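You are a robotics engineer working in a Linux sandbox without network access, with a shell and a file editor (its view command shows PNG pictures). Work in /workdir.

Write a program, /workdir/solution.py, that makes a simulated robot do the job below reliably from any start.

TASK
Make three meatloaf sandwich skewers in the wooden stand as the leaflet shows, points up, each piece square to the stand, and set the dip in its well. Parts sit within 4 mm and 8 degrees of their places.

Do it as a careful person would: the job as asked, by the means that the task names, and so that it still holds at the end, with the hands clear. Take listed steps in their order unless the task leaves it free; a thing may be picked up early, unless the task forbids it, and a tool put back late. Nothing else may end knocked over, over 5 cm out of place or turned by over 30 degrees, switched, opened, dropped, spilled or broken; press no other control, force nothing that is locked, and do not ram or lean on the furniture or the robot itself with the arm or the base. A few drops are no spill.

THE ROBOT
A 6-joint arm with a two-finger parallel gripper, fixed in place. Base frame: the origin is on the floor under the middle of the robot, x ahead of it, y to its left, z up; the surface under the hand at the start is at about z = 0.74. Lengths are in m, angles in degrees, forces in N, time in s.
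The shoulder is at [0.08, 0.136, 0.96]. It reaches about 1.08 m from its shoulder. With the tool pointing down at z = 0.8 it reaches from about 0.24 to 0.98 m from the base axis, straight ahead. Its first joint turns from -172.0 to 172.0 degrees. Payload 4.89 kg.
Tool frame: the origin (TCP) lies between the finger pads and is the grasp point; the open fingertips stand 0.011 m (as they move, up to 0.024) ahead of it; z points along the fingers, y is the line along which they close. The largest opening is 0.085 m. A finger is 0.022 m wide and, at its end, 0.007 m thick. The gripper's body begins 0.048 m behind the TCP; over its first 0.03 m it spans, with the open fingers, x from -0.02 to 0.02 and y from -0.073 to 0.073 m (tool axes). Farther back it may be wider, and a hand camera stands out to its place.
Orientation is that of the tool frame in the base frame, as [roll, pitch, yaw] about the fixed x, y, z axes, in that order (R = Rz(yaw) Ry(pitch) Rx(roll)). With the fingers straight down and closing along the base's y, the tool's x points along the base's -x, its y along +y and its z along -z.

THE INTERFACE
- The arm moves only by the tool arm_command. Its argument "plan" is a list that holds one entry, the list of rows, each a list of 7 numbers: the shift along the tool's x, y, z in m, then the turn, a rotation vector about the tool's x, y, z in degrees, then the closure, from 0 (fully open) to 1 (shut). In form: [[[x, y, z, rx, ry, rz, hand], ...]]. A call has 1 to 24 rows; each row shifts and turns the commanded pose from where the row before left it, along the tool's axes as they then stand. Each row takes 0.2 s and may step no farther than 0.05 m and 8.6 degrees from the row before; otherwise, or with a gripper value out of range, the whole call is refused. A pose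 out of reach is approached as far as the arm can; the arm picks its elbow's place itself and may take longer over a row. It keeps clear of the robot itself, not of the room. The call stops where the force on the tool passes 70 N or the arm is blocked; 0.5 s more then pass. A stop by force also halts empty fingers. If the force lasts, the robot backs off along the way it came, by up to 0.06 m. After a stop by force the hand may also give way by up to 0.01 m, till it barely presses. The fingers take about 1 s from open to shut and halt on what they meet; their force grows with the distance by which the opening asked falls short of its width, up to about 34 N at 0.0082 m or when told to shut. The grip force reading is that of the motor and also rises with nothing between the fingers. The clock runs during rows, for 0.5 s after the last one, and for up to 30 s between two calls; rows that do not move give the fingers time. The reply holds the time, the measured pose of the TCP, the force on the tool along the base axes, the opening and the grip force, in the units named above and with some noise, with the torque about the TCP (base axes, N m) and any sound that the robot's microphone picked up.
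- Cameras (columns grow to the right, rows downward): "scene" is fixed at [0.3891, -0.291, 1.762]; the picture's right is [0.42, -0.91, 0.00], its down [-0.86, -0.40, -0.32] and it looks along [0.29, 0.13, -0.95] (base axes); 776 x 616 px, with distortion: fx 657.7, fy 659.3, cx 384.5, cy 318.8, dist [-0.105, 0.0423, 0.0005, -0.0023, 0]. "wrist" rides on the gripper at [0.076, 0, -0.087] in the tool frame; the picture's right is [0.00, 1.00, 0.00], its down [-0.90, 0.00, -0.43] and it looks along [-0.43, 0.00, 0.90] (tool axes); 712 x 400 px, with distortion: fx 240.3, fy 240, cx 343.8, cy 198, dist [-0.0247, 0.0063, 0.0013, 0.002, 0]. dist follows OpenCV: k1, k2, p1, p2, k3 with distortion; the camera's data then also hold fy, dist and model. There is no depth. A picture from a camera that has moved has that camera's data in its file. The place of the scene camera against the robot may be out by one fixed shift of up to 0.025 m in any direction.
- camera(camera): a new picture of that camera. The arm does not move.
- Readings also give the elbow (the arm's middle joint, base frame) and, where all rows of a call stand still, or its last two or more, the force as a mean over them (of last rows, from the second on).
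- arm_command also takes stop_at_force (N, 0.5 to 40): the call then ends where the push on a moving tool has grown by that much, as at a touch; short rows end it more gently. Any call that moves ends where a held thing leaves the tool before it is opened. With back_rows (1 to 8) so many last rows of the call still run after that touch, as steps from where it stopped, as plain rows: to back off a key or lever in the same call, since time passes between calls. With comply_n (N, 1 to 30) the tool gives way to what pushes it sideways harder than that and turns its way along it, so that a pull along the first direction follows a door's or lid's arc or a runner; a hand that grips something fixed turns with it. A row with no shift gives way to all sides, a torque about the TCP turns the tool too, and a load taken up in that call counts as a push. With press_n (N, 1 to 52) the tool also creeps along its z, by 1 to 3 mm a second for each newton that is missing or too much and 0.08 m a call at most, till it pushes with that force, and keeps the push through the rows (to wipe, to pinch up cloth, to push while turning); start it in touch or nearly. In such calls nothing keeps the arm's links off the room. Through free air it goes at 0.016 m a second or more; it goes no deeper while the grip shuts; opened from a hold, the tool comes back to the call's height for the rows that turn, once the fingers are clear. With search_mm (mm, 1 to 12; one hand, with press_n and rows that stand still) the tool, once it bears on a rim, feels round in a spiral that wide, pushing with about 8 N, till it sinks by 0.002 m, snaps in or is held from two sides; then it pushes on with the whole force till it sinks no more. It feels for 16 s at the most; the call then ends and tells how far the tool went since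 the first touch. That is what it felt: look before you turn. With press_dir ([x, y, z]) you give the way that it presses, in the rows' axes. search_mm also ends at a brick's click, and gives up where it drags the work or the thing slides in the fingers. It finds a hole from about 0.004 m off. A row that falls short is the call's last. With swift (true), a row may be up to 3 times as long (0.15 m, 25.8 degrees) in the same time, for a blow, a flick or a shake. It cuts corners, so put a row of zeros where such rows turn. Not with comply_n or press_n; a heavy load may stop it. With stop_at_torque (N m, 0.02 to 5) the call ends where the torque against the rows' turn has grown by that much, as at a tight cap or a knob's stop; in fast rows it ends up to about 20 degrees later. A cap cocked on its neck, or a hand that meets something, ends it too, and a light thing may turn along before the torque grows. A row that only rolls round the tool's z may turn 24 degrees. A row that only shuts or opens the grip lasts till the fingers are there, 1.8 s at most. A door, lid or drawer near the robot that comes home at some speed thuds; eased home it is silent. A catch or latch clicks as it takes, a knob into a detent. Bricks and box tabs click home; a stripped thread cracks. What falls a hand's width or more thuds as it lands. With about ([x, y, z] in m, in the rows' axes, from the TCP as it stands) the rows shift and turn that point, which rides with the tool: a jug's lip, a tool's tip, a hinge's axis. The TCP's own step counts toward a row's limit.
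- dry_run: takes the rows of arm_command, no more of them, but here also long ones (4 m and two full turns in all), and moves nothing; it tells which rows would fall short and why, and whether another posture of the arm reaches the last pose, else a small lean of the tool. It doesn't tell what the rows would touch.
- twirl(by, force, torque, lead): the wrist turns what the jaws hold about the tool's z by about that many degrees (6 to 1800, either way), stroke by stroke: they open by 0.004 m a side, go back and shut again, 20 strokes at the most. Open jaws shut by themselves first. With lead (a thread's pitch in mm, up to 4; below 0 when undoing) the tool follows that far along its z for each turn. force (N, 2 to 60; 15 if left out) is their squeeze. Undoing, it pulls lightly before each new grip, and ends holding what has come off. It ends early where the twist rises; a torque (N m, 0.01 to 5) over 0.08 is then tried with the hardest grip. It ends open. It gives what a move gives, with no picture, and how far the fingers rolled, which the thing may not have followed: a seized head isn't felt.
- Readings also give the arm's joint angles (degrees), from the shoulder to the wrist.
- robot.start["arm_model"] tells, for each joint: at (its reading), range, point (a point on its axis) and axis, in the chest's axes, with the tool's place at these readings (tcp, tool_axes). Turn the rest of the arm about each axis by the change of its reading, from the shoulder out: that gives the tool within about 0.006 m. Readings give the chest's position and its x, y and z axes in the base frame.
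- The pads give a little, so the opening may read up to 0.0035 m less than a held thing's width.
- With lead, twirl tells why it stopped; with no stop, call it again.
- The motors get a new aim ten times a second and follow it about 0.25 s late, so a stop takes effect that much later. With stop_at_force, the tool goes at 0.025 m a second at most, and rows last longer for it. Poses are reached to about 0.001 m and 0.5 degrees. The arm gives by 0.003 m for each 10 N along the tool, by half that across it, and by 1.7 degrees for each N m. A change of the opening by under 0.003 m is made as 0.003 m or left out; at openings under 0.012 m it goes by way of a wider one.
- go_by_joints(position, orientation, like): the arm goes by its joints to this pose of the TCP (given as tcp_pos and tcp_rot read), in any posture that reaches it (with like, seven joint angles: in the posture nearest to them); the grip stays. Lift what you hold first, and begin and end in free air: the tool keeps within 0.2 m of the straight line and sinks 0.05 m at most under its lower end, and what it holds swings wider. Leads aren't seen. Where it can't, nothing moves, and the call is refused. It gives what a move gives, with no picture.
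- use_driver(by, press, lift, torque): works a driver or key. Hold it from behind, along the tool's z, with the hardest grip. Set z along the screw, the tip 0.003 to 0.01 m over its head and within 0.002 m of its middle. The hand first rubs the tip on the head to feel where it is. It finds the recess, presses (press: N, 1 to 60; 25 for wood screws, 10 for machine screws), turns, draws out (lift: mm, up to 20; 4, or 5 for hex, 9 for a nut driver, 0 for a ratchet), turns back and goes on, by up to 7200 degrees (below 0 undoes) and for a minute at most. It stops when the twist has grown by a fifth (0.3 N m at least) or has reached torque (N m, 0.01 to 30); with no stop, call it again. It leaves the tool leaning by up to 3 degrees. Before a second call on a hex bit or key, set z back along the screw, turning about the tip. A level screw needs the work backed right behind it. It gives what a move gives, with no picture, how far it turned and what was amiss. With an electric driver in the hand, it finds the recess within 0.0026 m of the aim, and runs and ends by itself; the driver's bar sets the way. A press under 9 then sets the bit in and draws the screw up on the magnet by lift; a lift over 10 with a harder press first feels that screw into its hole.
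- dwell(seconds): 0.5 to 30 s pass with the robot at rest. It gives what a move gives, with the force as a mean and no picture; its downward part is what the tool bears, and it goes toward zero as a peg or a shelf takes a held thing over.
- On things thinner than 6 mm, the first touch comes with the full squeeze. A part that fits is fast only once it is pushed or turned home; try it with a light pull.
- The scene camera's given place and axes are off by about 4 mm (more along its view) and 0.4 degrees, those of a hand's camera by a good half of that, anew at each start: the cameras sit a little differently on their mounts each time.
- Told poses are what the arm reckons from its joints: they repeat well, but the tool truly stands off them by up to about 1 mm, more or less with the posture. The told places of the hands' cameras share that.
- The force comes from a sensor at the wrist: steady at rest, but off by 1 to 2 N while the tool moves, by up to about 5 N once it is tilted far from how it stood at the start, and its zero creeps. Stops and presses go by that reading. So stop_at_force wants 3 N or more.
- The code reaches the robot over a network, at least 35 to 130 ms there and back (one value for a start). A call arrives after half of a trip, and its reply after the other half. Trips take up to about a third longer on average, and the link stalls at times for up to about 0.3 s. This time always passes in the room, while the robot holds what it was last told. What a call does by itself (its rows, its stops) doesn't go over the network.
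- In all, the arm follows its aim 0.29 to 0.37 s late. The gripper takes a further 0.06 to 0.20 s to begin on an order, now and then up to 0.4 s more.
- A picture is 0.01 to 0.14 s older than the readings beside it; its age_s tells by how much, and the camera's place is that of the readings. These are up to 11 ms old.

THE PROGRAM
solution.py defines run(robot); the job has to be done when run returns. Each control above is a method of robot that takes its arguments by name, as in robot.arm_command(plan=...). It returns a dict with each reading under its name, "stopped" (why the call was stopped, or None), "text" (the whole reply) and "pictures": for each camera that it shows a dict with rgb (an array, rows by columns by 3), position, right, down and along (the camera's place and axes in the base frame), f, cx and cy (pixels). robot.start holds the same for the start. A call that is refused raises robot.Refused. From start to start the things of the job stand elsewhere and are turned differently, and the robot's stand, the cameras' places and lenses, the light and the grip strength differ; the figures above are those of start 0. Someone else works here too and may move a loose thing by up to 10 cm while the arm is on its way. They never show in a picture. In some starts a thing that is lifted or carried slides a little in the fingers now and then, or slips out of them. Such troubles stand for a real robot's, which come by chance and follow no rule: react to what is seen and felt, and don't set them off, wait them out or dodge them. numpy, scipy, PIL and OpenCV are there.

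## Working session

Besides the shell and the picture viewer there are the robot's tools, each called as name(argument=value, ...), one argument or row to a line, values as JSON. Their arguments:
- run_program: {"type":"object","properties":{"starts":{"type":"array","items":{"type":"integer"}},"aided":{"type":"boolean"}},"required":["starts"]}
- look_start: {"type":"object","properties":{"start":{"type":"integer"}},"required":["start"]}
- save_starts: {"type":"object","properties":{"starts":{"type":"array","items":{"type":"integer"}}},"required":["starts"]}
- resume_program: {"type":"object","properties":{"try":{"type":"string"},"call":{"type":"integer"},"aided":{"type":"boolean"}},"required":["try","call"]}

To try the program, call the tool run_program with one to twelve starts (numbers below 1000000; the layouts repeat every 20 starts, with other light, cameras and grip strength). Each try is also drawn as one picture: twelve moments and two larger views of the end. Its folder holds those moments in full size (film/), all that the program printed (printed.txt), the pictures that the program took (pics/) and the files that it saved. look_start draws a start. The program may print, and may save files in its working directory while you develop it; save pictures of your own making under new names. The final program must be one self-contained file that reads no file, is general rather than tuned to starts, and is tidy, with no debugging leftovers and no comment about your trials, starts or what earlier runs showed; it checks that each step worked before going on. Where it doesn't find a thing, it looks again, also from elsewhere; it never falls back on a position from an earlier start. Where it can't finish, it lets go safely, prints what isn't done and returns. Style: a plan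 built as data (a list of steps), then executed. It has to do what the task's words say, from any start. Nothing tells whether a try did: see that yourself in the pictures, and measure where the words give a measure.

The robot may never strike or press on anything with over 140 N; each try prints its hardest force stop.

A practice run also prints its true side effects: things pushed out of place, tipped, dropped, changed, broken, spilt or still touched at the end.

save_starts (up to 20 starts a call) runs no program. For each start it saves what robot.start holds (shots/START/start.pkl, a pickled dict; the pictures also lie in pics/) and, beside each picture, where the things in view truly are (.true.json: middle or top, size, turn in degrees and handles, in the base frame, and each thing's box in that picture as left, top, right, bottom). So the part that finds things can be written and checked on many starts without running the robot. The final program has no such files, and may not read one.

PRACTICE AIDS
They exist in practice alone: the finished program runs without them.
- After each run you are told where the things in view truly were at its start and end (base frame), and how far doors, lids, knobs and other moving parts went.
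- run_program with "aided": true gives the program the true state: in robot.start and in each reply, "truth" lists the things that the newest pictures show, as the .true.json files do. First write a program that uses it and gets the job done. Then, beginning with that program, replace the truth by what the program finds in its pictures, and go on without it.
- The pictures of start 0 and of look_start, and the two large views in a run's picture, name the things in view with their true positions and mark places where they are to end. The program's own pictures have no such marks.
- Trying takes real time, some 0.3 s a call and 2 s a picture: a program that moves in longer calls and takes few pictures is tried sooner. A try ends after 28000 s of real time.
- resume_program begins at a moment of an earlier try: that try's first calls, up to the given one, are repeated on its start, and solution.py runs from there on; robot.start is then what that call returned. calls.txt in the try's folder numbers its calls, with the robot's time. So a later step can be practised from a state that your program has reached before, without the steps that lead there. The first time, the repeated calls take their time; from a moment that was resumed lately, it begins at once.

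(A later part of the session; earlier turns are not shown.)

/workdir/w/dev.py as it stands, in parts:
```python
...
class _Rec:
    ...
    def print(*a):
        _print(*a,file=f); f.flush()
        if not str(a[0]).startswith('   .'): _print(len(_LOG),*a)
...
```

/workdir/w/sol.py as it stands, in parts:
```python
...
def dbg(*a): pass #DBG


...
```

```bash
cd /workdir && sed -n 371,720p src/f_job.py
```

```text
        blocks = [block for block in self.obstacles() if block is not self.stand and flat_distance(block.top, top) > 0.01]

        def merit(axes):
            pose = self.hand.pose_for(top, axes)
            room = self.room(hand_points(self.hand.opening + 0.012), *pose, blocks)
            reached = in_reach(*pose) and in_reach(pose[0] + UP * 0.08, pose[1])
            return min(room, 0.015) - 1e-5 * abs(heading(pose[1]) - heading(self.hand.axes)) - (not reached)

        return max((self.stand.axes @ turn("z", yaw) for yaw in yaws), key=merit)

    def bring_over(self, mouth, yaws=range(-180, 180, 15)):
        """Hold the load upright a little above a hole."""
        height = self.hand.load.size[2]
        axes = self.roomiest(mouth + UP * (height - 0.02), yaws)
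        self.travel(*self.hand.pose_for(mouth + UP * (height + 0.018), axes))

    def sink(self, mouth, depth):
        """Lower the held thing into the hole under it; tells whether it went in.

        Where it lands on the rim it is lifted and set down a little aside, as rubbing would drag the stand.
        """
        hand = self.hand
        across = unit(at_height(hand.axes[:, 1], 0.0))

        def foot():
            held = hand.to_base(hand.load)
            return held.point(z=-held.size[2]) - mouth

        for along_pads, across_pads in PROBES:
            aim = along_pads * np.cross(across, UP) + across_pads * across + UP * 0.003
            for _ in range(3):
                if np.linalg.norm(aim - foot()) > 0.0004 and not hand.shift(aim - foot(), step=0.004, force=TOUCH):
                    hand.load.top = hand.load.top - hand.axes.T @ UP * foot()[2]       # it hangs lower than was noted
                    hand.shift(UP * 0.003, step=0.004)
            start = foot() #DBG
            if hand.shift(-UP * (foot()[2] + 0.005), step=CREEP, force=TOUCH):
                hand.shift(-UP * (foot()[2] + depth - 0.0005), step=0.002, force=TOUCH)
            dbg('sunk', (along_pads, across_pads), start * 1000, foot() * 1000, hand.reading['force'])
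            if foot()[2] < -0.35 * depth:
                return True
            hand.shift(UP * max(0.004, 0.003 - foot()[2]), step=0.004)
        hand.shift(UP * 0.015)
        return False

    def leave(self, opening):
        """Let go of a thing that stands in a hole and draw the hand off it."""
        self.hand.release(opening)
        self.hand.shift(UP * (SKEWER_GRIP + 0.04), step=0.015)

    # ---- step: find the stand and calibrate the camera on it

    def locate_stand(self):
        hand = self.hand
        hand.move(at_height(hand.position, max(hand.position[2], LOOKOUTS[0][2] - 0.04)))
        for lookout in LOOKOUTS:
            hand.move(lookout, pointing_down(0))
            rough = find_stand(hand.look())
            if rough is not None:
                hand.move(rough.point(z=LOOK_HEIGHT + 0.02), pointing_down(rough.yaw))
                stand = orient_stand(hand.look(), rough)
                if stand is not None:
                    break
                hand.move(at_height(hand.position, lookout[2]))
        else:
            raise Trouble("the stand is not to be seen")
        views = []
        for x, y, z, yaw, pitch in CALIBRATION_POSES:
            pose = stand_holes(stand)[1] + rough.axes @ [x, y, z], pointing_down(rough.yaw + yaw, pitch)
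            if in_reach(*pose):
                hand.move(*pose)
                views.append(hand.look())
        result = calibrate(views, stand)
        if result is None:
            raise Trouble("the holes of the stand do not show clearly")
        hand.mount, self.stand = result
        dbg('stand', self.stand.top, self.stand.yaw, hand.mount[:3] * 1000, np.degrees(hand.mount[3:]))

    def stand_is_known(self):
        return self.stand is not None

    # ---- step: map the board

    def map_board(self):
        views = []
        for places in SURVEYS:
            views += self.survey_views(places)
            self.board = find_board(views, self.stand)
            self.rack = self.board and find_rack(views, self.stand, self.board)
            if self.rack is not None:
                break
        else:
            raise Trouble("the board with the rack of skewers is not to be seen")
        self.cast = colour_cast(views, self.board)
        self.take_stock(views)
        dbg('stock', len(self.things), [kind.name for kind in self.missing()], self.cast, self.stand.local(self.rack.top))
        if self.missing():
            self.look_everywhere(views)
        self.clutter = Clutter(views, self.board, self.things)

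    def board_is_mapped(self):
        return self.clutter is not None

    # ---- step: stand a skewer in the stand

    def take_skewer(self):
        """Take the next skewer from the rack, or from wherever it has got to."""
        slot, *self.racked = RACK_SLOTS[len(self.shafts):]
        pivot = self.rack.point(y=slot * RACK_PITCH, z=-RACK_SIZE[2] / 2)
        views = self.views_of(pivot + UP * 0.05, ROUND_SKEWER)
        if not self.shows_stand(views):
            self.refind_stand()
        shaft = fit_shaft(views, pivot, self.rack.top[2] + 0.006, self.board.top[2] + SKEWER.height - SKEWER_POINT, 0.004)
        if shaft is None or not self.take_from_rack(shaft):
            self.take_stray(self.search_stray())

    def take_from_rack(self, shaft):
        """Draw a skewer out of the rack; tells whether the fingers got hold of it."""
        hand, axes = self.hand, pointing_down(self.rack.yaw)
        slope = axes[:2, 0] * (shaft.slope @ axes[:2, 0])      # the jaws take out the rest of the lean
        skewer = Block.of(SKEWER, Shaft(shaft.pivot, slope).at(self.board.top[2] + SKEWER.height), tipped((-slope[1], slope[0])))
        grip = skewer.point(z=-SKEWER_GRIP)
        hand.set_opening(SKEWER_OPENING)
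        self.travel(grip + UP * (SKEWER_GRIP + 0.04), axes)
        if not (hand.move(grip, step=0.005, force=TOUCH) and hand.close_on(SKEWER)):
            self.leave(SKEWER_OPENING)
            return False
        hand.hold(skewer)
        hand.shift(UP * (RACK_SIZE[2] + 0.02), step=0.008)
        return True

    def views_past_blocks(self, *arguments):
        views = self.views_of(*arguments)
        for view in views:
            view.screens = self.stand, self.rack
        return views

    def search_stray(self):
        """Look for a skewer that is neither in its slot nor in its hole, and then at it from close by."""
        places = [thing.middle for thing in self.things if thing.kind is SKEWER]
        self.things = [thing for thing in self.things if thing.kind is not SKEWER]
        self.hand.set_opening(FULL_OPENING)
        for place in places + [self.stand.point(x, y) for x, y in STRAY_SEARCH]:
            place, blocks = at_height(place, self.stand.top[2]), [self.board, *self.obstacles()]
            skewer = find_stray(self.views_past_blocks(place, BESIDE + FURTHER), place, blocks, self.clutter)
            if skewer is not None and skewer.axes[2, 2] < UPRIGHT:
                skewer = self.inspect_stray(skewer)
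            if skewer is not None:
                self.things.append(skewer)
                return skewer
        raise Trouble("the skewer is not to be seen")

    def inspect_stray(self, guess):
        """A lying skewer as seen from close by; None if it does not show there."""
        offsets = [self.stand.axes[:, :2].T @ guess.axes @ [0.0, across, along] for along, across in ROUND_STRAY]
        self.things.append(guess)
        views = self.views_past_blocks(guess.middle, offsets, guess.middle[2] - self.stand.top[2] + 0.045)
        self.things.remove(guess)
        skewer, support = fit_stray(views, shaft_line(guess))
        dbg('stray', guess.middle, '->', skewer.middle, skewer.axes[:, 2], skewer.tilt, support)
        axis = np.linspace(*shaft_line(skewer), 12)
        gap = min(self.ground_gap(axis, np.zeros(3), np.eye(3)), self.stand.distance(axis).min())
        skewer.top = skewer.top + UP * max(0.0, SKEWER.width / 2 - gap)        # its shadow makes it seem lower
        return skewer if support > 0.25 else None

    def stray_grasp(self, skewer):
        """A grasp by which a skewer can be stood up, or else one by which it can be laid elsewhere; or None."""
        blocks = [self.board, *(block for block in self.obstacles() if block is not skewer)]
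        best = None
        for spin, pitch in product((0, 180), (0, 25, -25, 40, -40, 50, -50, 70, -70, 90, -90, 110, -110)):
            axes = skewer.axes @ pointing_down(spin, pitch)
            past = np.cross(axes[:, 1], skewer.axes[:, 2])
            past *= np.copysign(1.0, past @ axes[:, 2])
            corner = axes @ [np.copysign(PAD_HALF_WIDTH, past @ axes[:, 0]) * (abs(pitch) != 90), 0.0, fingertip(SKEWER.width)]
            stands_up = abs(pitch) < SKEWER.slant
            for below, depth, gap in product(np.arange(0.02, 0.065 if stands_up else 0.095, 0.01), (0.008, 0.0025), (0.005, 0.0025)):
                merit = 0.02 * stands_up + 0.3 * depth + gap - 0.03 * abs(below - 0.04) - 2e-5 * abs(pitch) - 4e-6 * abs(heading(axes))
                position = skewer.point(z=-below) + depth * past - corner
                if (axes[2, 2] < -0.6 and (best is None or merit > best.merit)
                        and in_reach(position, axes) and in_reach(position + UP * 0.06, axes)):
                    points = hand_points(SKEWER.width + 2 * gap)
                    spread = [position + UP * 0.003 + aside * axes[:, 1] for aside in (-0.001, 0.001)]
                    if all(min(self.room(points, spot, axes, blocks), self.ground_gap(points, spot, axes)) > 0.001 for spot in spread):
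                        best = Grasp(position, axes, SKEWER.width + 2 * gap, merit)
        return best

    def take_stray(self, skewer):
        """Come down astride a skewer until the fingertips feel what it lies on, and lift it."""
        hand, grasp = self.hand, self.stray_grasp(skewer)
        if grasp is None:
            raise Trouble("the fingers cannot get at the skewer")
        dbg('take stray', grasp.position, heading(grasp.axes), np.degrees(np.arccos(min(1,-grasp.axes[:, 2] @ skewer.axes[:, 2]))), grasp.opening, grasp.merit)
        way = skewer.axes[:, 2] if skewer.axes[2, 2] > UPRIGHT else UP
        hand.set_opening(grasp.opening)
        self.travel(grasp.position + way * 0.06, grasp.axes)
        if not (hand.move(grasp.position + way * 0.008, step=0.005, force=TOUCH)
                and hand.move(grasp.position - way * 0.002, step=CREEP / 2, force=TOUCH)):
            hand.shift(way * 0.0007)
        dbg('down', (hand.measured()[0] - grasp.position) * 1000)
        if (hand.position - grasp.position) @ way > 0.005 or not hand.close_on(SKEWER):
            hand.set_opening(grasp.opening)
            hand.shift(way * 0.06)
            raise Trouble("the fingers did not get hold of the skewer")
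        hand.hold(skewer)
        self.things.remove(skewer)
        hand.shift(way * 0.04, step=0.006)

    def plant_skewer(self, place):
        self.fetch(SKEWER)
        hole = stand_holes(self.stand)[place]
        self.bring_over(hole)
        seen = centre_dot(self.hand.look(), hole, STAND_HOLE, reach=0.003)
        dbg('hole', None if seen is None else (seen - hole) * 1000)
        if not self.sink(hole if seen is None else seen, STAND_HOLE_DEPTH):
            raise Trouble("the skewer did not go into its hole")
        self.leave(SKEWER_OPENING)

    def skewer_stands(self, place):
        """Look for the skewer in a hole of the stand and note how it leans."""
        for offsets in (ROUND_SKEWER, FURTHER):
            views = self.views_on_stand((0.0, STAND_HOLES[place], 0.055), offsets)
            pivot = self.stand.point(y=STAND_HOLES[place], z=-STAND_HOLE_DEPTH / 2)
            shaft = fit_shaft(views, pivot, self.stack_top(place)[2] + 0.005, self.point_z - SKEWER_POINT, 0.0012)
            if shaft is not None:
                self.shafts[place] = shaft
                return True
            if offsets is ROUND_SKEWER:
                self.refind_stand()
        return False

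    # ---- step: thread a piece

    def pierce(self, place, axes):
        """Bring the held piece over a skewer's point and down until the point is through."""
        hand, height = self.hand, self.hand.load.size[2]
        point = self.shafts[place].at(self.point_z)
        self.travel(*hand.pose_for(point + UP * (height + 0.016), axes))
        hand.check_load()
        hand.move(*hand.pose_for(point + UP * (height + 0.003), axes), step=0.006)
        if not (hand.move(*hand.pose_for(point + UP * (height - 0.006), axes), step=CREEP, force=TOUCH)
                and hand.move(*hand.pose_for(point + UP * 0.001, axes), step=0.002, force=TOUCH)
                and hand.load_stays()):
            hand.shift(UP * (height + 0.015), step=0.004)
            raise Trouble("the piece did not go over the skewer's point")

    def thread(self, place, level, kind):
        hand = self.hand
        if len(self.stacks[place]) > level:
            return self.square_up(self.stacks[place][level])
        if not self.skewer_stands(place):
            raise Trouble("the skewer is not to be seen")
        self.fetch(kind)
        top = self.stack_top(place) + UP * kind.height
        axes = self.roomiest(top + UP * 0.01, (90, -90))
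        self.pierce(place, axes)
        position, _ = hand.pose_for(top + UP * 0.0008, axes)
        position[2] = max(position[2], self.point_z - PALM + 0.002)
        hand.load = None                                    # the skewer keeps it from here on
        self.stacks[place].append(Block.of(kind, top, axes))
        if hand.move(position + UP * 0.004, step=0.004, force=TOUCH):
            hand.move(position, step=CREEP, force=TOUCH)
        dbg('release', (hand.measured()[0] - position) * 1000, hand.reading['force'])
        hand.set_opening(kind.width + 0.008)
        hand.shift(UP * (self.point_z + 0.035 - hand.position[2]), step=0.02)

    def askew(self, piece):
        return 0.0 if piece.is_round else wrap(piece.yaw - self.stand.yaw, 90)

    def square_up(self, piece):
        """Turn a piece on its skewer until it is square to the stand."""
        hand, askew = self.hand, self.askew(piece)
        if abs(askew) < SQUARE_ENOUGH:
            return
        grasp = self.best_grasp(piece)
        if grasp is None:
            raise Trouble(f"the fingers cannot get at the {piece.kind.name} to turn it")
        hover = grasp.position + UP * (self.point_z + 0.01 - piece.top[2])
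        hand.set_opening(grasp.opening)
        self.travel(hover, grasp.axes)
        self.close_round(piece, grasp, hover)
        position, axes = hand.pose_for(piece.top + UP * 0.001, turn("z", heading(hand.axes) - askew))
        hand.load = None
        hand.move(position, axes, step=0.002, force=TOUCH)
        hand.set_opening(grasp.opening)
        hand.shift(hover - grasp.position)

    def is_accounted_for(self, kind):
        """Whether all things of a kind are known to be somewhere, if need be after a search."""
        if kind in self.missing():
            self.look_everywhere()
        return kind not in self.missing()

    def piece_is_on(self, place, level, kind):
        """Look for a piece at its level of a stack; tells whether it lies there, square to the stand."""
        stack = self.stacks[place]
        if len(stack) == level and self.is_accounted_for(kind):
            return False
        spot = 0.0, STAND_HOLES[place], sum(piece.size[2] for piece in (*stack[:level], kind))
        for offsets in (BESIDE, FURTHER):
            views = self.views_on_stand(spot, offsets)
            piece = fit_stacked(views, kind, self.stand.point(*spot), self.cast)
            if piece is not None:
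                stack[level:] = [piece]
                return abs(self.askew(piece)) < SQUARE_ENOUGH
        if len(stack) > level:
            piece = stack.pop()
            if not self.is_accounted_for(kind):
                stack.append(piece)
        return False

    # ---- step: set the dip in its well

    def set_dip(self):
        self.fetch(DIP)
        well = self.stand.point(y=STAND_WELL)
        self.bring_over(well, (90, -90))
        self.hand.check_load()
        if not self.sink(well, WELL_DEPTH):
            raise Trouble("the pot did not go into the well")
        self.leave(DIP.width + 0.010)

    def dip_is_in(self):
        spot = 0.0, STAND_WELL, DIP.height - WELL_DEPTH
        for offsets in (ROUND_SKEWER, FURTHER):
            views = self.views_on_stand(spot, offsets)
            pot, support = fit_pot(views, self.stand.point(*spot))
            dbg('pot', (pot.top - self.stand.point(*spot)) * 1000, pot.tilt, support)
            if support > 0.35 and np.linalg.norm(pot.top - self.stand.point(*spot)) < 0.004 and pot.tilt < 6:
                return True
            if offsets is ROUND_SKEWER:
                self.refind_stand()
        return False

    # ---- step: take the hand away

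    def withdraw(self):
        self.travel(self.stand.point(x=-0.10, z=SURVEY_HEIGHT), pointing_down(self.stand.yaw))

    def let_go(self):
        """Set down what is still held, just where it is, and raise the hand."""
        hand = self.hand
        if hand.load is not None:
            hand.shift(UP * (TABLE_Z - hand.position[2]), step=0.003, force=TOUCH)
            hand.release(hand.opening + 0.014)
        hand.move(drawn_in(at_height(hand.position, LOOKOUTS[0][2]), hand.axes))

    def hand_is_clear(self):
        return self.hand.load is None and self.hand.measured()[0][2] > self.point_z + 0.1
```

```bash
cd /workdir && cp -r src w/src_v5 && cat > w/final.py <<'EOF'
import ast, glob, re, collections
parts=[]
for f in sorted(glob.glob('/workdir/src/[a-z]_*.py')):
    lines=[l for l in open(f).read().split('\n') if '#DBG' not in l and not l.strip().startswith('dbg(')]
    parts.append('\n'.join(lines).strip('\n'))
text='\n\n\n'.join(parts)+'\n'
text=re.sub(r'\n{4,}','\n\n\n',text)
open('/workdir/w/final_sol.py','w').write(text)
tree=ast.parse(text)
loads=collections.Counter(); attrs=collections.Counter()
for n in ast.walk(tree):
    if isinstance(n,ast.Name) and isinstance(n.ctx,ast.Load): loads[n.id]+=1
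    if isinstance(n,ast.Attribute) and isinstance(n.ctx,ast.Load): attrs[n.attr]+=1
import builtins
defined=set(dir(builtins))
for n in ast.walk(tree):
    if isinstance(n,(ast.FunctionDef,ast.ClassDef)): defined.add(n.name)
    if isinstance(n,ast.Name) and isinstance(n.ctx,ast.Store): defined.add(n.id)
    if isinstance(n,ast.arg): defined.add(n.arg)
    if isinstance(n,ast.alias): defined.add(n.asname or n.name)
    if isinstance(n,ast.ExceptHandler) and n.name: defined.add(n.name)
print('undefined',[k for k in loads if k not in defined])
for n in ast.walk(tree):
    if isinstance(n,(ast.FunctionDef,ast.ClassDef)) and not loads[n.name] and not attrs[n.name] and not n.name.startswith('__'): print('unused def',n.name)
    if isinstance(n,ast.alias) and not loads[n.asname or n.name]: print('unused import',n.name)
    if isinstance(n,ast.Attribute) and isinstance(n.ctx,ast.Store) and not attrs[n.attr]: print('unused attr',n.attr,n.lineno)
    if isinstance(n,ast.AnnAssign) and not attrs[n.target.id]: print('unused field',n.target.id)
for n in tree.body:
    if isinstance(n,ast.Assign):
        for t in ast.walk(n):
            if isinstance(t,ast.Name) and isinstance(t.ctx,ast.Store) and not loads[t.id]: print('unused const',t.id)
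for fn in ast.walk(tree):
    if isinstance(fn,ast.FunctionDef):
        used={n.id for n in ast.walk(fn) if isinstance(n,ast.Name) and isinstance(n.ctx,ast.Load)}
        for n in ast.walk(fn):
            if isinstance(n,ast.Name) and isinstance(n.ctx,ast.Store) and n.id not in used and n.id!='_': print('unused local',fn.name,n.id)
            if isinstance(n,ast.arg) and n.arg not in used and n.arg not in('self','cls'): print('unused arg',fn.name,n.arg)
L=text.split('\n')
print(len(L),'lines; over 120:',sum(len(l)>120 for l in L),'; over 130:',sum(len(l)>130 for l in L), 'max',max(map(len,L)))
EOF
python3 w/final.py; grep -n -i -E "dbg|_tb|start [0-9]|trial|earlier|pickle|open\(" w/final_sol.py; awk 'length>120{print FILENAME": "FNR": "length}' w/final_sol.py | wc -l
```

```text
undefined []
unused def run
unused def ray
unused const WELL_RADIUS
1981 lines; over 120: 23 ; over 130: 3 max 135
23
```

```bash
cd /workdir && cat w/ed.py; cat w/t_grips.py; ls -d */ | head -30; ls tries 2>/dev/null | tail -5
```

```text
def sub(f,a,b,n=1):
    s=open(f).read(); assert s.count(a)>=1,(f,a); assert n==0 or s.count(a)==n,(f,a,s.count(a)); open(f,'w').write(s.replace(a,b))
def between(f,a,b,new):
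    s=open(f).read(); i=s.index(a); j=s.index(b,i) if b else len(s); open(f,'w').write(s[:i]+new+s[j:])
A,B,C,D,E,F,G=['src/'+x+'.py' for x in 'a_head b_view c_stand d_things e_hand f_job g_plan'.split()]
import sys,re,glob,numpy as np,collections
rows=collections.defaultdict(list)
for r in sorted(g for p in sys.argv[2:] for g in glob.glob(p)):
    L=open(r+'/full.txt').read().splitlines()
    for i,l in enumerate(L):
        m=re.search(r'\. (\d+) take (\w+) .*tilt (\S+) .*lean (\S+)',l)
        if not m: continue
        seg=[]
        for x in L[i+1:]:
            if 'STEP' in x or ' take ' in x: break
            seg.append(x)
        g=[re.search(r'grip \w+ (\S+) (\S+) (\S+)',x) for x in seg]; g=[tuple(map(float,x.groups())) for x in g if x]
        if not g: continue
        loads=[x for x in seg if ' load ' in x]
        bad=[x.split(': ')[-1] for x in seg if not x.startswith('   .') and ':' in x]
        z=re.search(r'\[\s*(\S+)\s+(\S+)\s+(\S+)\s*\]',loads[0])[3] if loads else None
        rows[m[2]].append((r[5:],int(m[1]),g[-1],[float(x.split()[-1]) for x in loads],z and round(float(z),1),float(m[3]),float(m[4]),bad[:1]))
for k,v in rows.items():
    f=np.array([x[2][2] for x in v]); print(k,len(v),'force',np.percentile(f,[0,10,50,90,100]),'bad',sum(bool(x[-1]) for x in v))
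    for x in v:
        if x[-1] or k==sys.argv[1]: print('    ',*x)
pics/
runs/
shots/
src/
start0/
w/
```

```bash
cd /workdir && ls runs | tail -30 | tr '\n' ' '; python3 w/t_grips.py tomato 'runs/02[2-5]*' | cut -c1-200 | head -70
```

```text
021_start47 021_start49 022_start51 022_start60 022_start61 023_start51 024_start62 024_start63 024_start64 024_start65 024_start66 024_start67 024_start68 024_start69 024_start70 024_start71 024_start72 024_start73 025_start74 025_start75 025_start76 025_start77 025_start78 025_start79 025_start80 025_start81 025_start83 025_start86 025_start88 025_start91 toast 169 force [2.2 2.9 4.  5.  6.5] bad 0
meatloaf 89 force [2.8 3.3 4.4 5.4 6.9] bad 3
     024_start67 321 (42.3, 0.0444, 3.6) [3.6, 3.3, 0.0] 10.9 0.0 0.0 ['the meatloaf slipped out of the fingers']
     024_start67 362 (42.3, 0.0444, 3.6) [3.6, 3.2, 0.0] 10.7 0.0 0.0 ['the meatloaf slipped out of the fingers']
     025_start88 337 (42.3, 0.044, 4.6) [4.6, 0.0] 9.6 0.0 0.0 ['the meatloaf slipped out of the fingers']
tomato 38 force [0.1  0.67 1.2  1.66 2.  ] bad 6
     022_start51 494 (44.1, 0.0445, 1.1) [1.1, 1.0, 1.0, 0.6, 1.1, 0.9, 0.7, 1.0] 17.0 0.0 12.0 []
     022_start51 540 (44.1, 0.0449, 1.5) [1.5, 1.3, 1.3, 1.6, 1.4, 1.3, 1.3, 1.7, 1.8, 1.2, 1.2] 13.5 0.0 0.0 []
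     022_start60 430 (44.1, 0.0446, 1.1) [1.1, 1.6, 1.6, 1.6, 0.6, 1.5, 0.6, 0.6, 1.3, 1.3, 0.9, 0.9] 15.2 0.0 0.0 []
     022_start61 497 (44.1, 0.0444, 1.6) [1.6, 0.7, 0.7, 1.0, 1.2, 0.6, 1.1, 1.1, 1.0, 1.1, 0.2, 0.2] 14.9 0.0 0.0 []
     023_start51 430 (44.1, 0.0439, 1.5) [1.5, 0.8, 0.8, 0.8, 0.9, 0.7, 1.1, 1.0] 16.3 0.0 12.0 []
     023_start51 459 (44.1, 0.0449, 1.9) [1.9, 1.9, 1.9, 2.0, 1.5, 1.9, 1.2, 1.2, 1.6, 1.8, 1.8] 14.9 0.0 0.0 []
     024_start62 431 (44.1, 0.0445, 1.2) [1.2, 0.8, 0.8, 1.0, 1.4, 0.5, 0.9, 0.9, 0.8, 1.2, 0.5, 0.5] 12.9 0.0 0.0 []
     024_start63 449 (44.1, 0.0449, 0.4) [0.4, 0.8, 0.8, 0.3, 0.4, 0.1, 1.3, 1.3, 1.3, 0.3, 1.1, 1.1] 14.9 0.0 0.0 []
     024_start64 416 (44.1, 0.0449, 0.6) [0.6, 1.0, 1.0, 1.5, 1.4, 1.0, 1.3, 1.2, 1.2, 0.6, 0.8, 0.3, 0.3] 14.2 21.0 0.0 []
     024_start65 433 (44.1, 0.0439, 1.5) [1.5, 0.4, 0.4, 0.8, 1.0, 1.3, 1.4, 1.4, 0.3, 1.0, 0.9, 0.9] 15.2 0.0 0.0 []
     024_start66 490 (44.1, 0.044, 1.3) [1.3, 0.6, 0.6, 0.9, 1.1, 0.7, 1.1, 1.1, 0.8, 1.1, 0.8, 0.8] 14.4 0.0 0.0 []
     024_start67 519 (44.1, 0.0447, 1.1) [1.1, 1.1, 1.1, 0.7, 0.8, 0.9, 0.8, 0.8, 1.5, 1.0, 0.6, 0.6] 14.0 0.0 0.0 []
     024_start68 469 (44.1, 0.0431, 1.9) [1.9, 2.0, 2.0, 2.0, 1.7, 1.5, 1.4, 1.4, 1.5, 2.0, 1.8, 1.8] 15.0 0.0 0.0 []
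     024_start69 452 (44.1, 0.0435, 1.4) [1.4, 1.2, 1.2, 1.0, 1.0, 1.1, 1.4, 1.4, 1.3, 0.5, 0.9, 0.9] 14.5 0.0 0.0 []
     024_start70 416 (44.1, 0.0445, 0.6) [0.6, 1.0, 1.0, 1.6, 0.1] 14.6 0.0 0.0 ['the tomato slipped out of the fingers']
     024_start70 460 (44.1, 0.0445, 1.0) [1.0, 0.9, 0.9, 0.7, 0.8, 0.9, 1.0, 1.0, 0.6, 1.2, 0.9, 0.9] 14.8 0.0 0.0 []
     024_start71 413 (44.1, 0.0454, 1.3) [1.3, 1.2, 1.2, 1.5, 1.5, 1.2, 0.5, 1.3] 15.5 0.0 12.0 []
     024_start71 443 (44.1, 0.0446, 1.8) [1.8, 1.3, 1.3, 0.7, 0.0, 0.1] 15.3 0.0 0.0 ['the tomato slipped out of the fingers']
     024_start71 489 (44.1, 0.0443, 1.3) [1.3, 1.3, 1.3, 0.6, 1.2, 1.2, 0.9, 0.5, 1.0, 1.0] 15.2 0.0 0.0 []
     024_start72 427 (44.1, 0.0432, 2.0) [2.0, 1.2, 1.2, 1.0, 1.3, 1.5, 1.5, 1.0, 1.0, 1.2, 1.6, 0.8, 0.8] 13.6 0.0 0.0 []
     024_start73 434 (44.1, 0.0433, 1.6) [1.6, 1.0, 1.0, 0.8, 1.1, 1.4, 1.1, 0.7] 16.1 0.0 12.0 []
     024_start73 464 (44.1, 0.0445, 1.4) [1.4, 1.0, 1.0, 0.8, 0.7, 0.9, 0.6, 0.6, 0.7, 0.8, 1.2, 1.2] 14.2 0.0 0.0 []
     025_start74 467 (44.1, 0.0444, 0.9) [0.9, 0.4, 0.4, 1.9, 1.8, 1.5, 1.7, 0.0] 14.4 23.5 0.0 ['the tomato slipped out of the fingers']
     025_start75 415 (44.1, 0.0444, 1.3) [1.3, 1.3, 1.3, 0.6, 1.2, 1.5, 1.2, 1.2, 1.3, 1.4, 1.6, 1.6] 14.6 0.0 0.0 []
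     025_start76 430 (44.1, 0.044, 1.2) [1.2, 1.2, 1.2, 1.1, 0.7, 1.4, 0.8, 0.8, 0.4, 0.1, 0.7, 0.7] 15.1 0.0 0.0 []
     025_start77 414 (44.1, 0.0449, 0.1) [0.1, 0.1] 14.1 0.0 0.0 ['the tomato slipped out of the fingers']
     025_start77 453 (44.1, 0.0444, 1.0) [1.0, 1.3, 1.3, 0.5, 0.7, 1.6, 0.8, 0.8, 1.0, 0.5, 0.8, 0.8] 14.2 0.0 0.0 []
     025_start78 414 (44.1, 0.0452, 0.7) [0.7, 1.0, 1.0, 0.3, 0.6, 0.9, 0.8, 0.8, 0.2, 1.1, 0.6, 0.6] 14.0 0.0 0.0 []
     025_start79 429 (44.1, 0.0445, 0.9) [0.9, 1.2, 1.2, 0.8, 1.0, 1.1, 1.3, 1.3, 1.2, 1.3, 1.2, 1.2] 15.0 0.0 0.0 []
     025_start80 413 (44.1, 0.0452, 0.9) [0.9, 0.8, 0.8, 0.5, 0.7, 1.3, 0.6, 0.6, 1.3, 0.7, 0.7, 0.7] 14.9 0.0 0.0 []
     025_start81 476 (44.1, 0.0499, 1.2) [] None 0.0 0.0 ['the fingers did not close on the tomato']
     025_start81 497 (44.1, 0.0449, 1.0) [1.0, 0.9, 0.9, 1.2, 0.2] 14.3 0.0 0.0 ['the tomato slipped out of the fingers']
     025_start81 562 (44.1, 0.0449, 1.0) [1.0, 1.3, 1.3, 1.3, 1.2, 1.5, 1.3, 1.3, 1.5, 1.0, 1.2, 1.2] 14.8 0.0 0.0 []
     025_start83 431 (44.1, 0.044, 1.2) [1.2, 0.9, 0.9, 1.4, 1.0, 1.4, 1.0, 1.0, 0.7, 0.8, 0.9, 0.9] 14.2 0.0 0.0 []
     025_start86 462 (44.1, 0.0444, 1.0) [1.0, 1.2, 1.2, 1.7, 0.9, 1.0, 0.9, 0.9, 0.7, 1.4, 0.9, 0.9] 14.0 0.0 0.0 []
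     025_start88 452 (44.1, 0.044, 1.3) [1.3, 1.1, 1.1, 0.8, 1.5, 1.1, 1.2, 1.2, 0.9, 1.1, 1.6, 1.6] 15.1 0.0 0.0 []
     025_start91 409 (44.1, 0.0447, 1.5) [1.5, 1.1, 1.1, 1.2, 1.4, 1.2, 1.1, 0.7] 16.2 0.0 12.0 []
     025_start91 439 (44.1, 0.0452, 1.3) [1.3, 1.3, 1.3, 1.2, 1.2, 1.5, 1.3, 1.3, 1.5, 1.1, 1.3, 1.3] 14.8 0.0 0.0 []
cheese 31 force [2.8 3.1 4.  5.5 6.1] bad 3
     024_start71 532 (44.9, 0.0464, 5.5) [5.5] 16.3 15.4 44.0 ['the cheese is not between the fingers']
     024_start71 555 (44.9, 0.0468, 3.2) [3.2, 3.7] 16.2 14.9 44.0 ['the cheese has shifted in the fingers']
     025_start78 461 (44.9, 0.0464, 4.0) [4.0, 3.7, 0.0, 0.0, 0.0, 0.0] 14.7 0.0 0.0 ['the cheese has shifted in the fingers']
cucumber 28 force [1.1  1.64 2.95 5.23 6.7 ] bad 0
dip 29 force [ 3.2   4.36 17.8  19.4  20.3 ] bad 1
     024_start68 726 (42.5, 0.0448, 18.6) [18.6, 18.1, 0.1] 7.9 0.0 0.0 ['the dip slipped out of the fingers']
```

```bash
cd /workdir && awk 'length>120{print FNR": "$0}' w/final_sol.py
```

```text
527:     """How far down its axis a view puts a held skewer's point, a dark wedge between the fingers; None if it does not show."""
529:     tips = skewer.top + np.stack(np.broadcast_arrays(0.0, np.linspace(-0.0008, 0.0008, 5), -slides[:, None]), -1) @ skewer.axes.T
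565:     uneven = np.percentile(np.linalg.norm(hue_of(colours).mean(1) - hue_of(colour), axis=-1), 85) - 0.3 * saturation(colour) ** 2
676:     rows = np.array([(yaw, *lean[:2]) for yaw in yaws for tilt in (8, 15, 22, 29, 37) for lean in circle(tilt, 2 + tilt // 2)])
677:     leaning = max((climb(score, row, (spin, 3, 3), 8) for row in rows[np.argsort(-score(rows))[:3]]), key=lambda fit: fit[1])
716:         inner, rim, outer = (np.log(view.colours(tops[:, None] + outward * (DIP_RIM + k * reach)) + 8.0) for k in (-1, 0, 1))
805:         return edge_support(views, kind, rows[:, :3], leaning_axes(np.column_stack([rows[:, 3], np.zeros((len(rows), 2))])))
808:     rows = np.array([(*point, yaw) for point in plane_grid(top, (0.0036, 0.0036), 0.0012).reshape(-1, 3) for yaw in yaws])
944:     fits = [fit_stray(views, line) for support, line in sorted(guesses, key=lambda guess: -guess[0])[:8] if support > 0.2]
1039:     swing = abs(heading(end[1]) - heading(start[1])) + np.degrees(np.arccos(np.clip(start[1][:, 2] @ end[1][:, 2], -1, 1)))
1322:         level = max(hand.position[2], *(self.board.top[2] + tallest + 0.006 - (points @ pose[1][2]).min() for pose in poses))
1330:         if hand.load is not None and legs[0][2] > levels[0] + 0.02 and flat_distance(poses[last_low][0], hand.position) > 0.04:
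1399:             found = [other for other in self.things if other.kind is thing.kind and flat_distance(other.top, thing.top) < 0.11]
1446:                     piece.top, piece.axes = stand.point(*self.stand.local(piece.top)), stand.axes @ self.stand.axes.T @ piece.axes
1479:             merit = min(gap, room) - 0.6 * (full - overlap) - 0.0001 * abs(pitch) - 0.2 * abs(shift) - 4e-6 * abs(heading(axes))
1590:         blocks = [block for block in self.obstacles() if block is not self.stand and flat_distance(block.top, top) > 0.01]
1697:         shaft = fit_shaft(views, pivot, self.rack.top[2] + 0.006, self.board.top[2] + SKEWER.height - SKEWER_POINT, 0.004)
1705:         skewer = Block.of(SKEWER, Shaft(shaft.pivot, slope).at(self.board.top[2] + SKEWER.height), tipped((-slope[1], slope[0])))
1757:             corner = axes @ [np.copysign(PAD_HALF_WIDTH, past @ axes[:, 0]) * (abs(pitch) != 90), 0.0, fingertip(SKEWER.width)]
1759:             for below, depth, gap in product(np.arange(0.02, 0.065 if stands_up else 0.095, 0.01), (0.008, 0.0025), (0.005, 0.0025)):
1760:                 merit = 0.02 * stands_up + 0.3 * depth + gap - 0.03 * abs(below - 0.04) - 2e-5 * abs(pitch) - 4e-6 * abs(heading(axes))
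1766:                     if all(min(self.room(points, spot, axes, blocks), self.ground_gap(points, spot, axes)) > 0.001 for spot in spread):
1943:     *(Step(f"stand skewer {place + 1} in its hole", Cell.plant_skewer, Cell.skewer_stands, (place,)) for place in range(3)),
```

```bash
cd /workdir && ls runs | cut -c1-3 | uniq -c | tr '\n' ' '; echo; for r in runs/0{0,1}*; do [ -f $r/full.txt ] && grep -H "grip tomato" $r/full.txt; done | sed 's/runs\///; s/\/full.txt//' | cut -c1-90 | head -70; cat w/exp1.py
```

```text
      1 002       1 003       1 004       1 005      10 006       1 007       2 008       3 009       1 010       8 011       1 012       2 013       2 014       6 015       4 016       4 017       6 018       8 019       3 020       3 021       3 022       1 023      12 024      12 025 
011_start41:   . 931 grip tomato 42.7 0.0429 1.2 [-0.2, -0.6, 0.6]
011_start41:   . 933 grip tomato 41.5 0.0421 2.5 [-0.1, -0.9, 0.2]
011_start41:   . 935 grip tomato 40.8 0.0416 1.8 [0.3, -0.5, 1.0]
011_start41:   . 937 grip tomato 39.8 0.0397 2.8 [-0.4, -0.1, 0.6]
011_start41:   . 1016 grip tomato 42.7 0.0432 1.2 [-0.3, -0.2, 0.1]
011_start41:   . 1018 grip tomato 41.5 0.0421 0.1 [-0.3, 0.0, -0.3]
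011_start41:   . 1020 grip tomato 40.0 0.0413 2.4 [-0.5, 0.2, 0.2]
011_start41:   . 1100 grip tomato 42.7 0.0432 1.2 [-1.3, -0.7, -0.3]
011_start41:   . 1102 grip tomato 41.5 0.0424 2.2 [-1.2, -0.7, 0.1]
011_start41:   . 1104 grip tomato 40.7 0.0413 1.4 [-0.5, -0.3, 0.8]
011_start41:   . 1106 grip tomato 39.6 0.0392 2.1 [-0.5, -0.6, 0.1]
011_start41:   . 1186 grip tomato 42.7 0.0432 0.6 [-0.3, -0.7, -1.2]
011_start41:   . 1188 grip tomato 41.3 0.0421 2.3 [-0.5, 0.0, -0.8]
011_start41:   . 1190 grip tomato 40.5 0.0413 1.8 [-0.4, -0.6, -0.3]
011_start41:   . 1192 grip tomato 39.6 0.04 1.7 [-0.5, -0.4, 0.1]
011_start41:   . 1272 grip tomato 42.7 0.0432 0.6 [-0.7, 0.2, -0.5]
011_start41:   . 1274 grip tomato 41.3 0.0421 2.2 [-0.7, 0.4, 0.1]
011_start41:   . 1276 grip tomato 40.5 0.0451 1.7 [-0.7, -0.7, -0.6]
011_start41:   . 1356 grip tomato 42.7 0.0432 2.0 [-0.2, 0.0, -0.7]
011_start41:   . 1358 grip tomato 41.8 0.0429 1.3 [-0.4, 0.2, -0.1]
011_start41:   . 1360 grip tomato 40.7 0.0413 2.0 [-0.3, 0.4, 0.4]
011_start41:   . 1362 grip tomato 39.8 0.0392 1.8 [-0.7, 0.1, 0.4]
011_start42:   . 383 grip tomato 42.7 0.0432 1.9 [0.0, -0.2, 0.8]
011_start42:   . 385 grip tomato 41.8 0.0403 1.9 [0.1, -0.5, 1.1]
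011_start42:   . 387 grip tomato 40.8 0.0416 2.7 [0.0, -0.5, -0.4]
011_start43:   . 332 grip tomato 42.7 0.0436 1.6 [-0.5, -0.2, 0.6]
011_start43:   . 334 grip tomato 41.7 0.042 1.1 [-0.5, -0.2, 0.5]
011_start43:   . 336 grip tomato 40.5 0.0416 2.2 [-0.3, -0.2, 0.9]
011_start43:   . 338 grip tomato 39.6 0.04 1.7 [0.0, -0.5, 1.0]
011_start43:   . 359 grip tomato 42.7 0.042 2.4 [-0.7, 0.7, 0.0]
011_start43:   . 361 grip tomato 42.0 0.0416 2.6 [-0.6, 0.5, 0.0]
011_start43:   . 363 grip tomato 41.3 0.0424 1.6 [-0.7, 0.9, -0.1]
011_start43:   . 365 grip tomato 40.2 0.0408 1.6 [-0.3, 0.3, 1.2]
011_start43:   . 386 grip tomato 42.7 0.0436 2.2 [0.4, 0.5, -0.9]
011_start43:   . 388 grip tomato 41.9 0.0428 1.7 [0.1, 0.0, -1.0]
011_start43:   . 390 grip tomato 40.9 0.0416 0.4 [-0.4, -0.6, -1.3]
011_start43:   . 411 grip tomato 42.7 0.0428 0.6 [-0.1, 0.5, -1.4]
011_start43:   . 413 grip tomato 41.3 0.0416 0.6 [-0.6, 0.5, -1.0]
011_start43:   . 415 grip tomato 39.9 0.0408 0.6 [-0.3, 0.5, -1.0]
011_start43:   . 436 grip tomato 42.7 0.0428 0.1 [-0.2, 0.2, -0.7]
011_start43:   . 438 grip tomato 41.1 0.0424 1.8 [0.0, 0.1, -1.0]
011_start43:   . 440 grip tomato 40.2 0.0408 2.1 [-0.3, 0.7, 0.5]
011_start45:   . 332 grip tomato 42.7 0.0432 1.5 [-0.4, 0.4, 1.2]
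011_start45:   . 334 grip tomato 41.6 0.0424 0.9 [0.0, 0.7, -0.3]
011_start45:   . 336 grip tomato 40.3 0.0413 1.6 [0.1, 0.9, 1.2]
011_start45:   . 357 grip tomato 42.7 0.0432 0.1 [1.0, 0.5, -0.4]
011_start45:   . 359 grip tomato 41.1 0.0415 1.7 [1.1, 0.0, 0.6]
011_start45:   . 361 grip tomato 40.1 0.0396 2.2 [0.6, 0.3, 0.2]
011_start45:   . 382 grip tomato 42.7 0.0428 1.0 [0.4, -0.2, 0.5]
011_start45:   . 384 grip tomato 41.5 0.0424 0.1 [-0.3, -0.3, 0.3]
011_start45:   . 386 grip tomato 39.9 0.0391 2.5 [-0.3, -0.3, 1.3]
011_start45:   . 407 grip tomato 42.7 0.0439 0.9 [-0.2, -0.2, 0.3]
011_start45:   . 409 grip tomato 41.4 0.0424 0.9 [0.2, -0.2, -0.5]
011_start45:   . 411 grip tomato 40.1 0.0413 1.5 [0.2, 0.2, 1.1]
011_start45:   . 432 grip tomato 42.7 0.0437 1.9 [0.4, -0.1, 0.3]
011_start45:   . 434 grip tomato 41.8 0.042 1.8 [0.1, 0.0, 0.9]
011_start45:   . 436 grip tomato 40.8 0.0415 1.5 [-0.1, 0.5, 0.6]
011_start45:   . 438 grip tomato 39.7 0.0404 2.7 [0.4, 0.4, 0.8]
011_start45:   . 458 grip tomato 42.7 0.0439 1.7 [0.3, -0.3, 0.4]
011_start45:   . 460 grip tomato 41.7 0.0424 2.3 [0.1, -0.4, 0.4]
011_start45:   . 462 grip tomato 40.9 0.0413 0.3 [-0.1, -0.5, -0.8]
011_start48:   . 365 grip tomato 42.7 0.043 1.8 [-0.6, -0.4, -0.2]
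011_start48:   . 367 grip tomato 41.7 0.042 2.2 [-0.3, -0.1, -0.6]
011_start48:   . 369 grip tomato 40.9 0.0416 2.4 [-0.1, -0.4, 0.3]
011_start48:   . 371 grip tomato 40.2 0.0409 1.8 [0.0, 0.1, -0.7]
011_start48:   . 392 grip tomato 42.7 0.043 2.6 [-0.2, -0.4, 0.7]
011_start48:   . 394 grip tomato 42.0 0.0427 2.0 [-0.5, -0.6, 1.0]
011_start48:   . 396 grip tomato 41.1 0.0403 2.3 [-0.4, -0.6, 0.8]
011_start48:   . 398 grip tomato 40.3 0.0413 2.3 [-0.4, -0.2, 1.0]
011_start48:   . 400 grip tomato 39.6 0.0395 2.5 [0.1, 0.1, 1.5]

def run(robot):
    np.set_printoptions(precision=1,suppress=True,linewidth=200)
    h=Hand(robot)
    def find(name,near):
        h.move([near[0],near[1],0.95],pointing_down(0))
        return [t for t in robot.camera(camera='wrist')['truth'] if name in t['name']][0]
    for name,near,w,asks in (('tomato',(0.527,-0.406),0.046,(44.0,43.2,42.4)),('cucumber',(0.59,-0.564),0.044,(42.1,))):
        t=find(name,near)
        for rel,ov in ((0,7.3),(9,7.3),(18,7.3),(27,7.3),(0,4.5),(18,4.5),(0,9.0),(18,9.0)):
            c=np.array(t['centre']); hd=wrap(t['yaw']+rel,180)
            h.set_opening(0.056)
            h.move(c+UP*0.06,pointing_down(hd))
            h.move(c+UP*(0.005-ov/1000+fingertip(w)),step=0.005,force=5)
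            line='%s rel %d ov %.1f:'%(name,rel,ov)
            for a in asks:
                h.set_opening(a/1000); R=[]
                for k in range(4):
                    R.append('%.1f/%.1f'%(h.reading['width']*1e3,h.reading['finger_force'])); h.command([[0.]*6])
                line+='  [%.1f] '%a+' '.join(R)
                h.set_opening(0.05)
            h.move(c+UP*0.06)
            t2=[x for x in robot.camera(camera='wrist')['truth'] if name in x['name']][0]
            print(line,'dyaw',t2['yaw']-t['yaw']); t=t2
```

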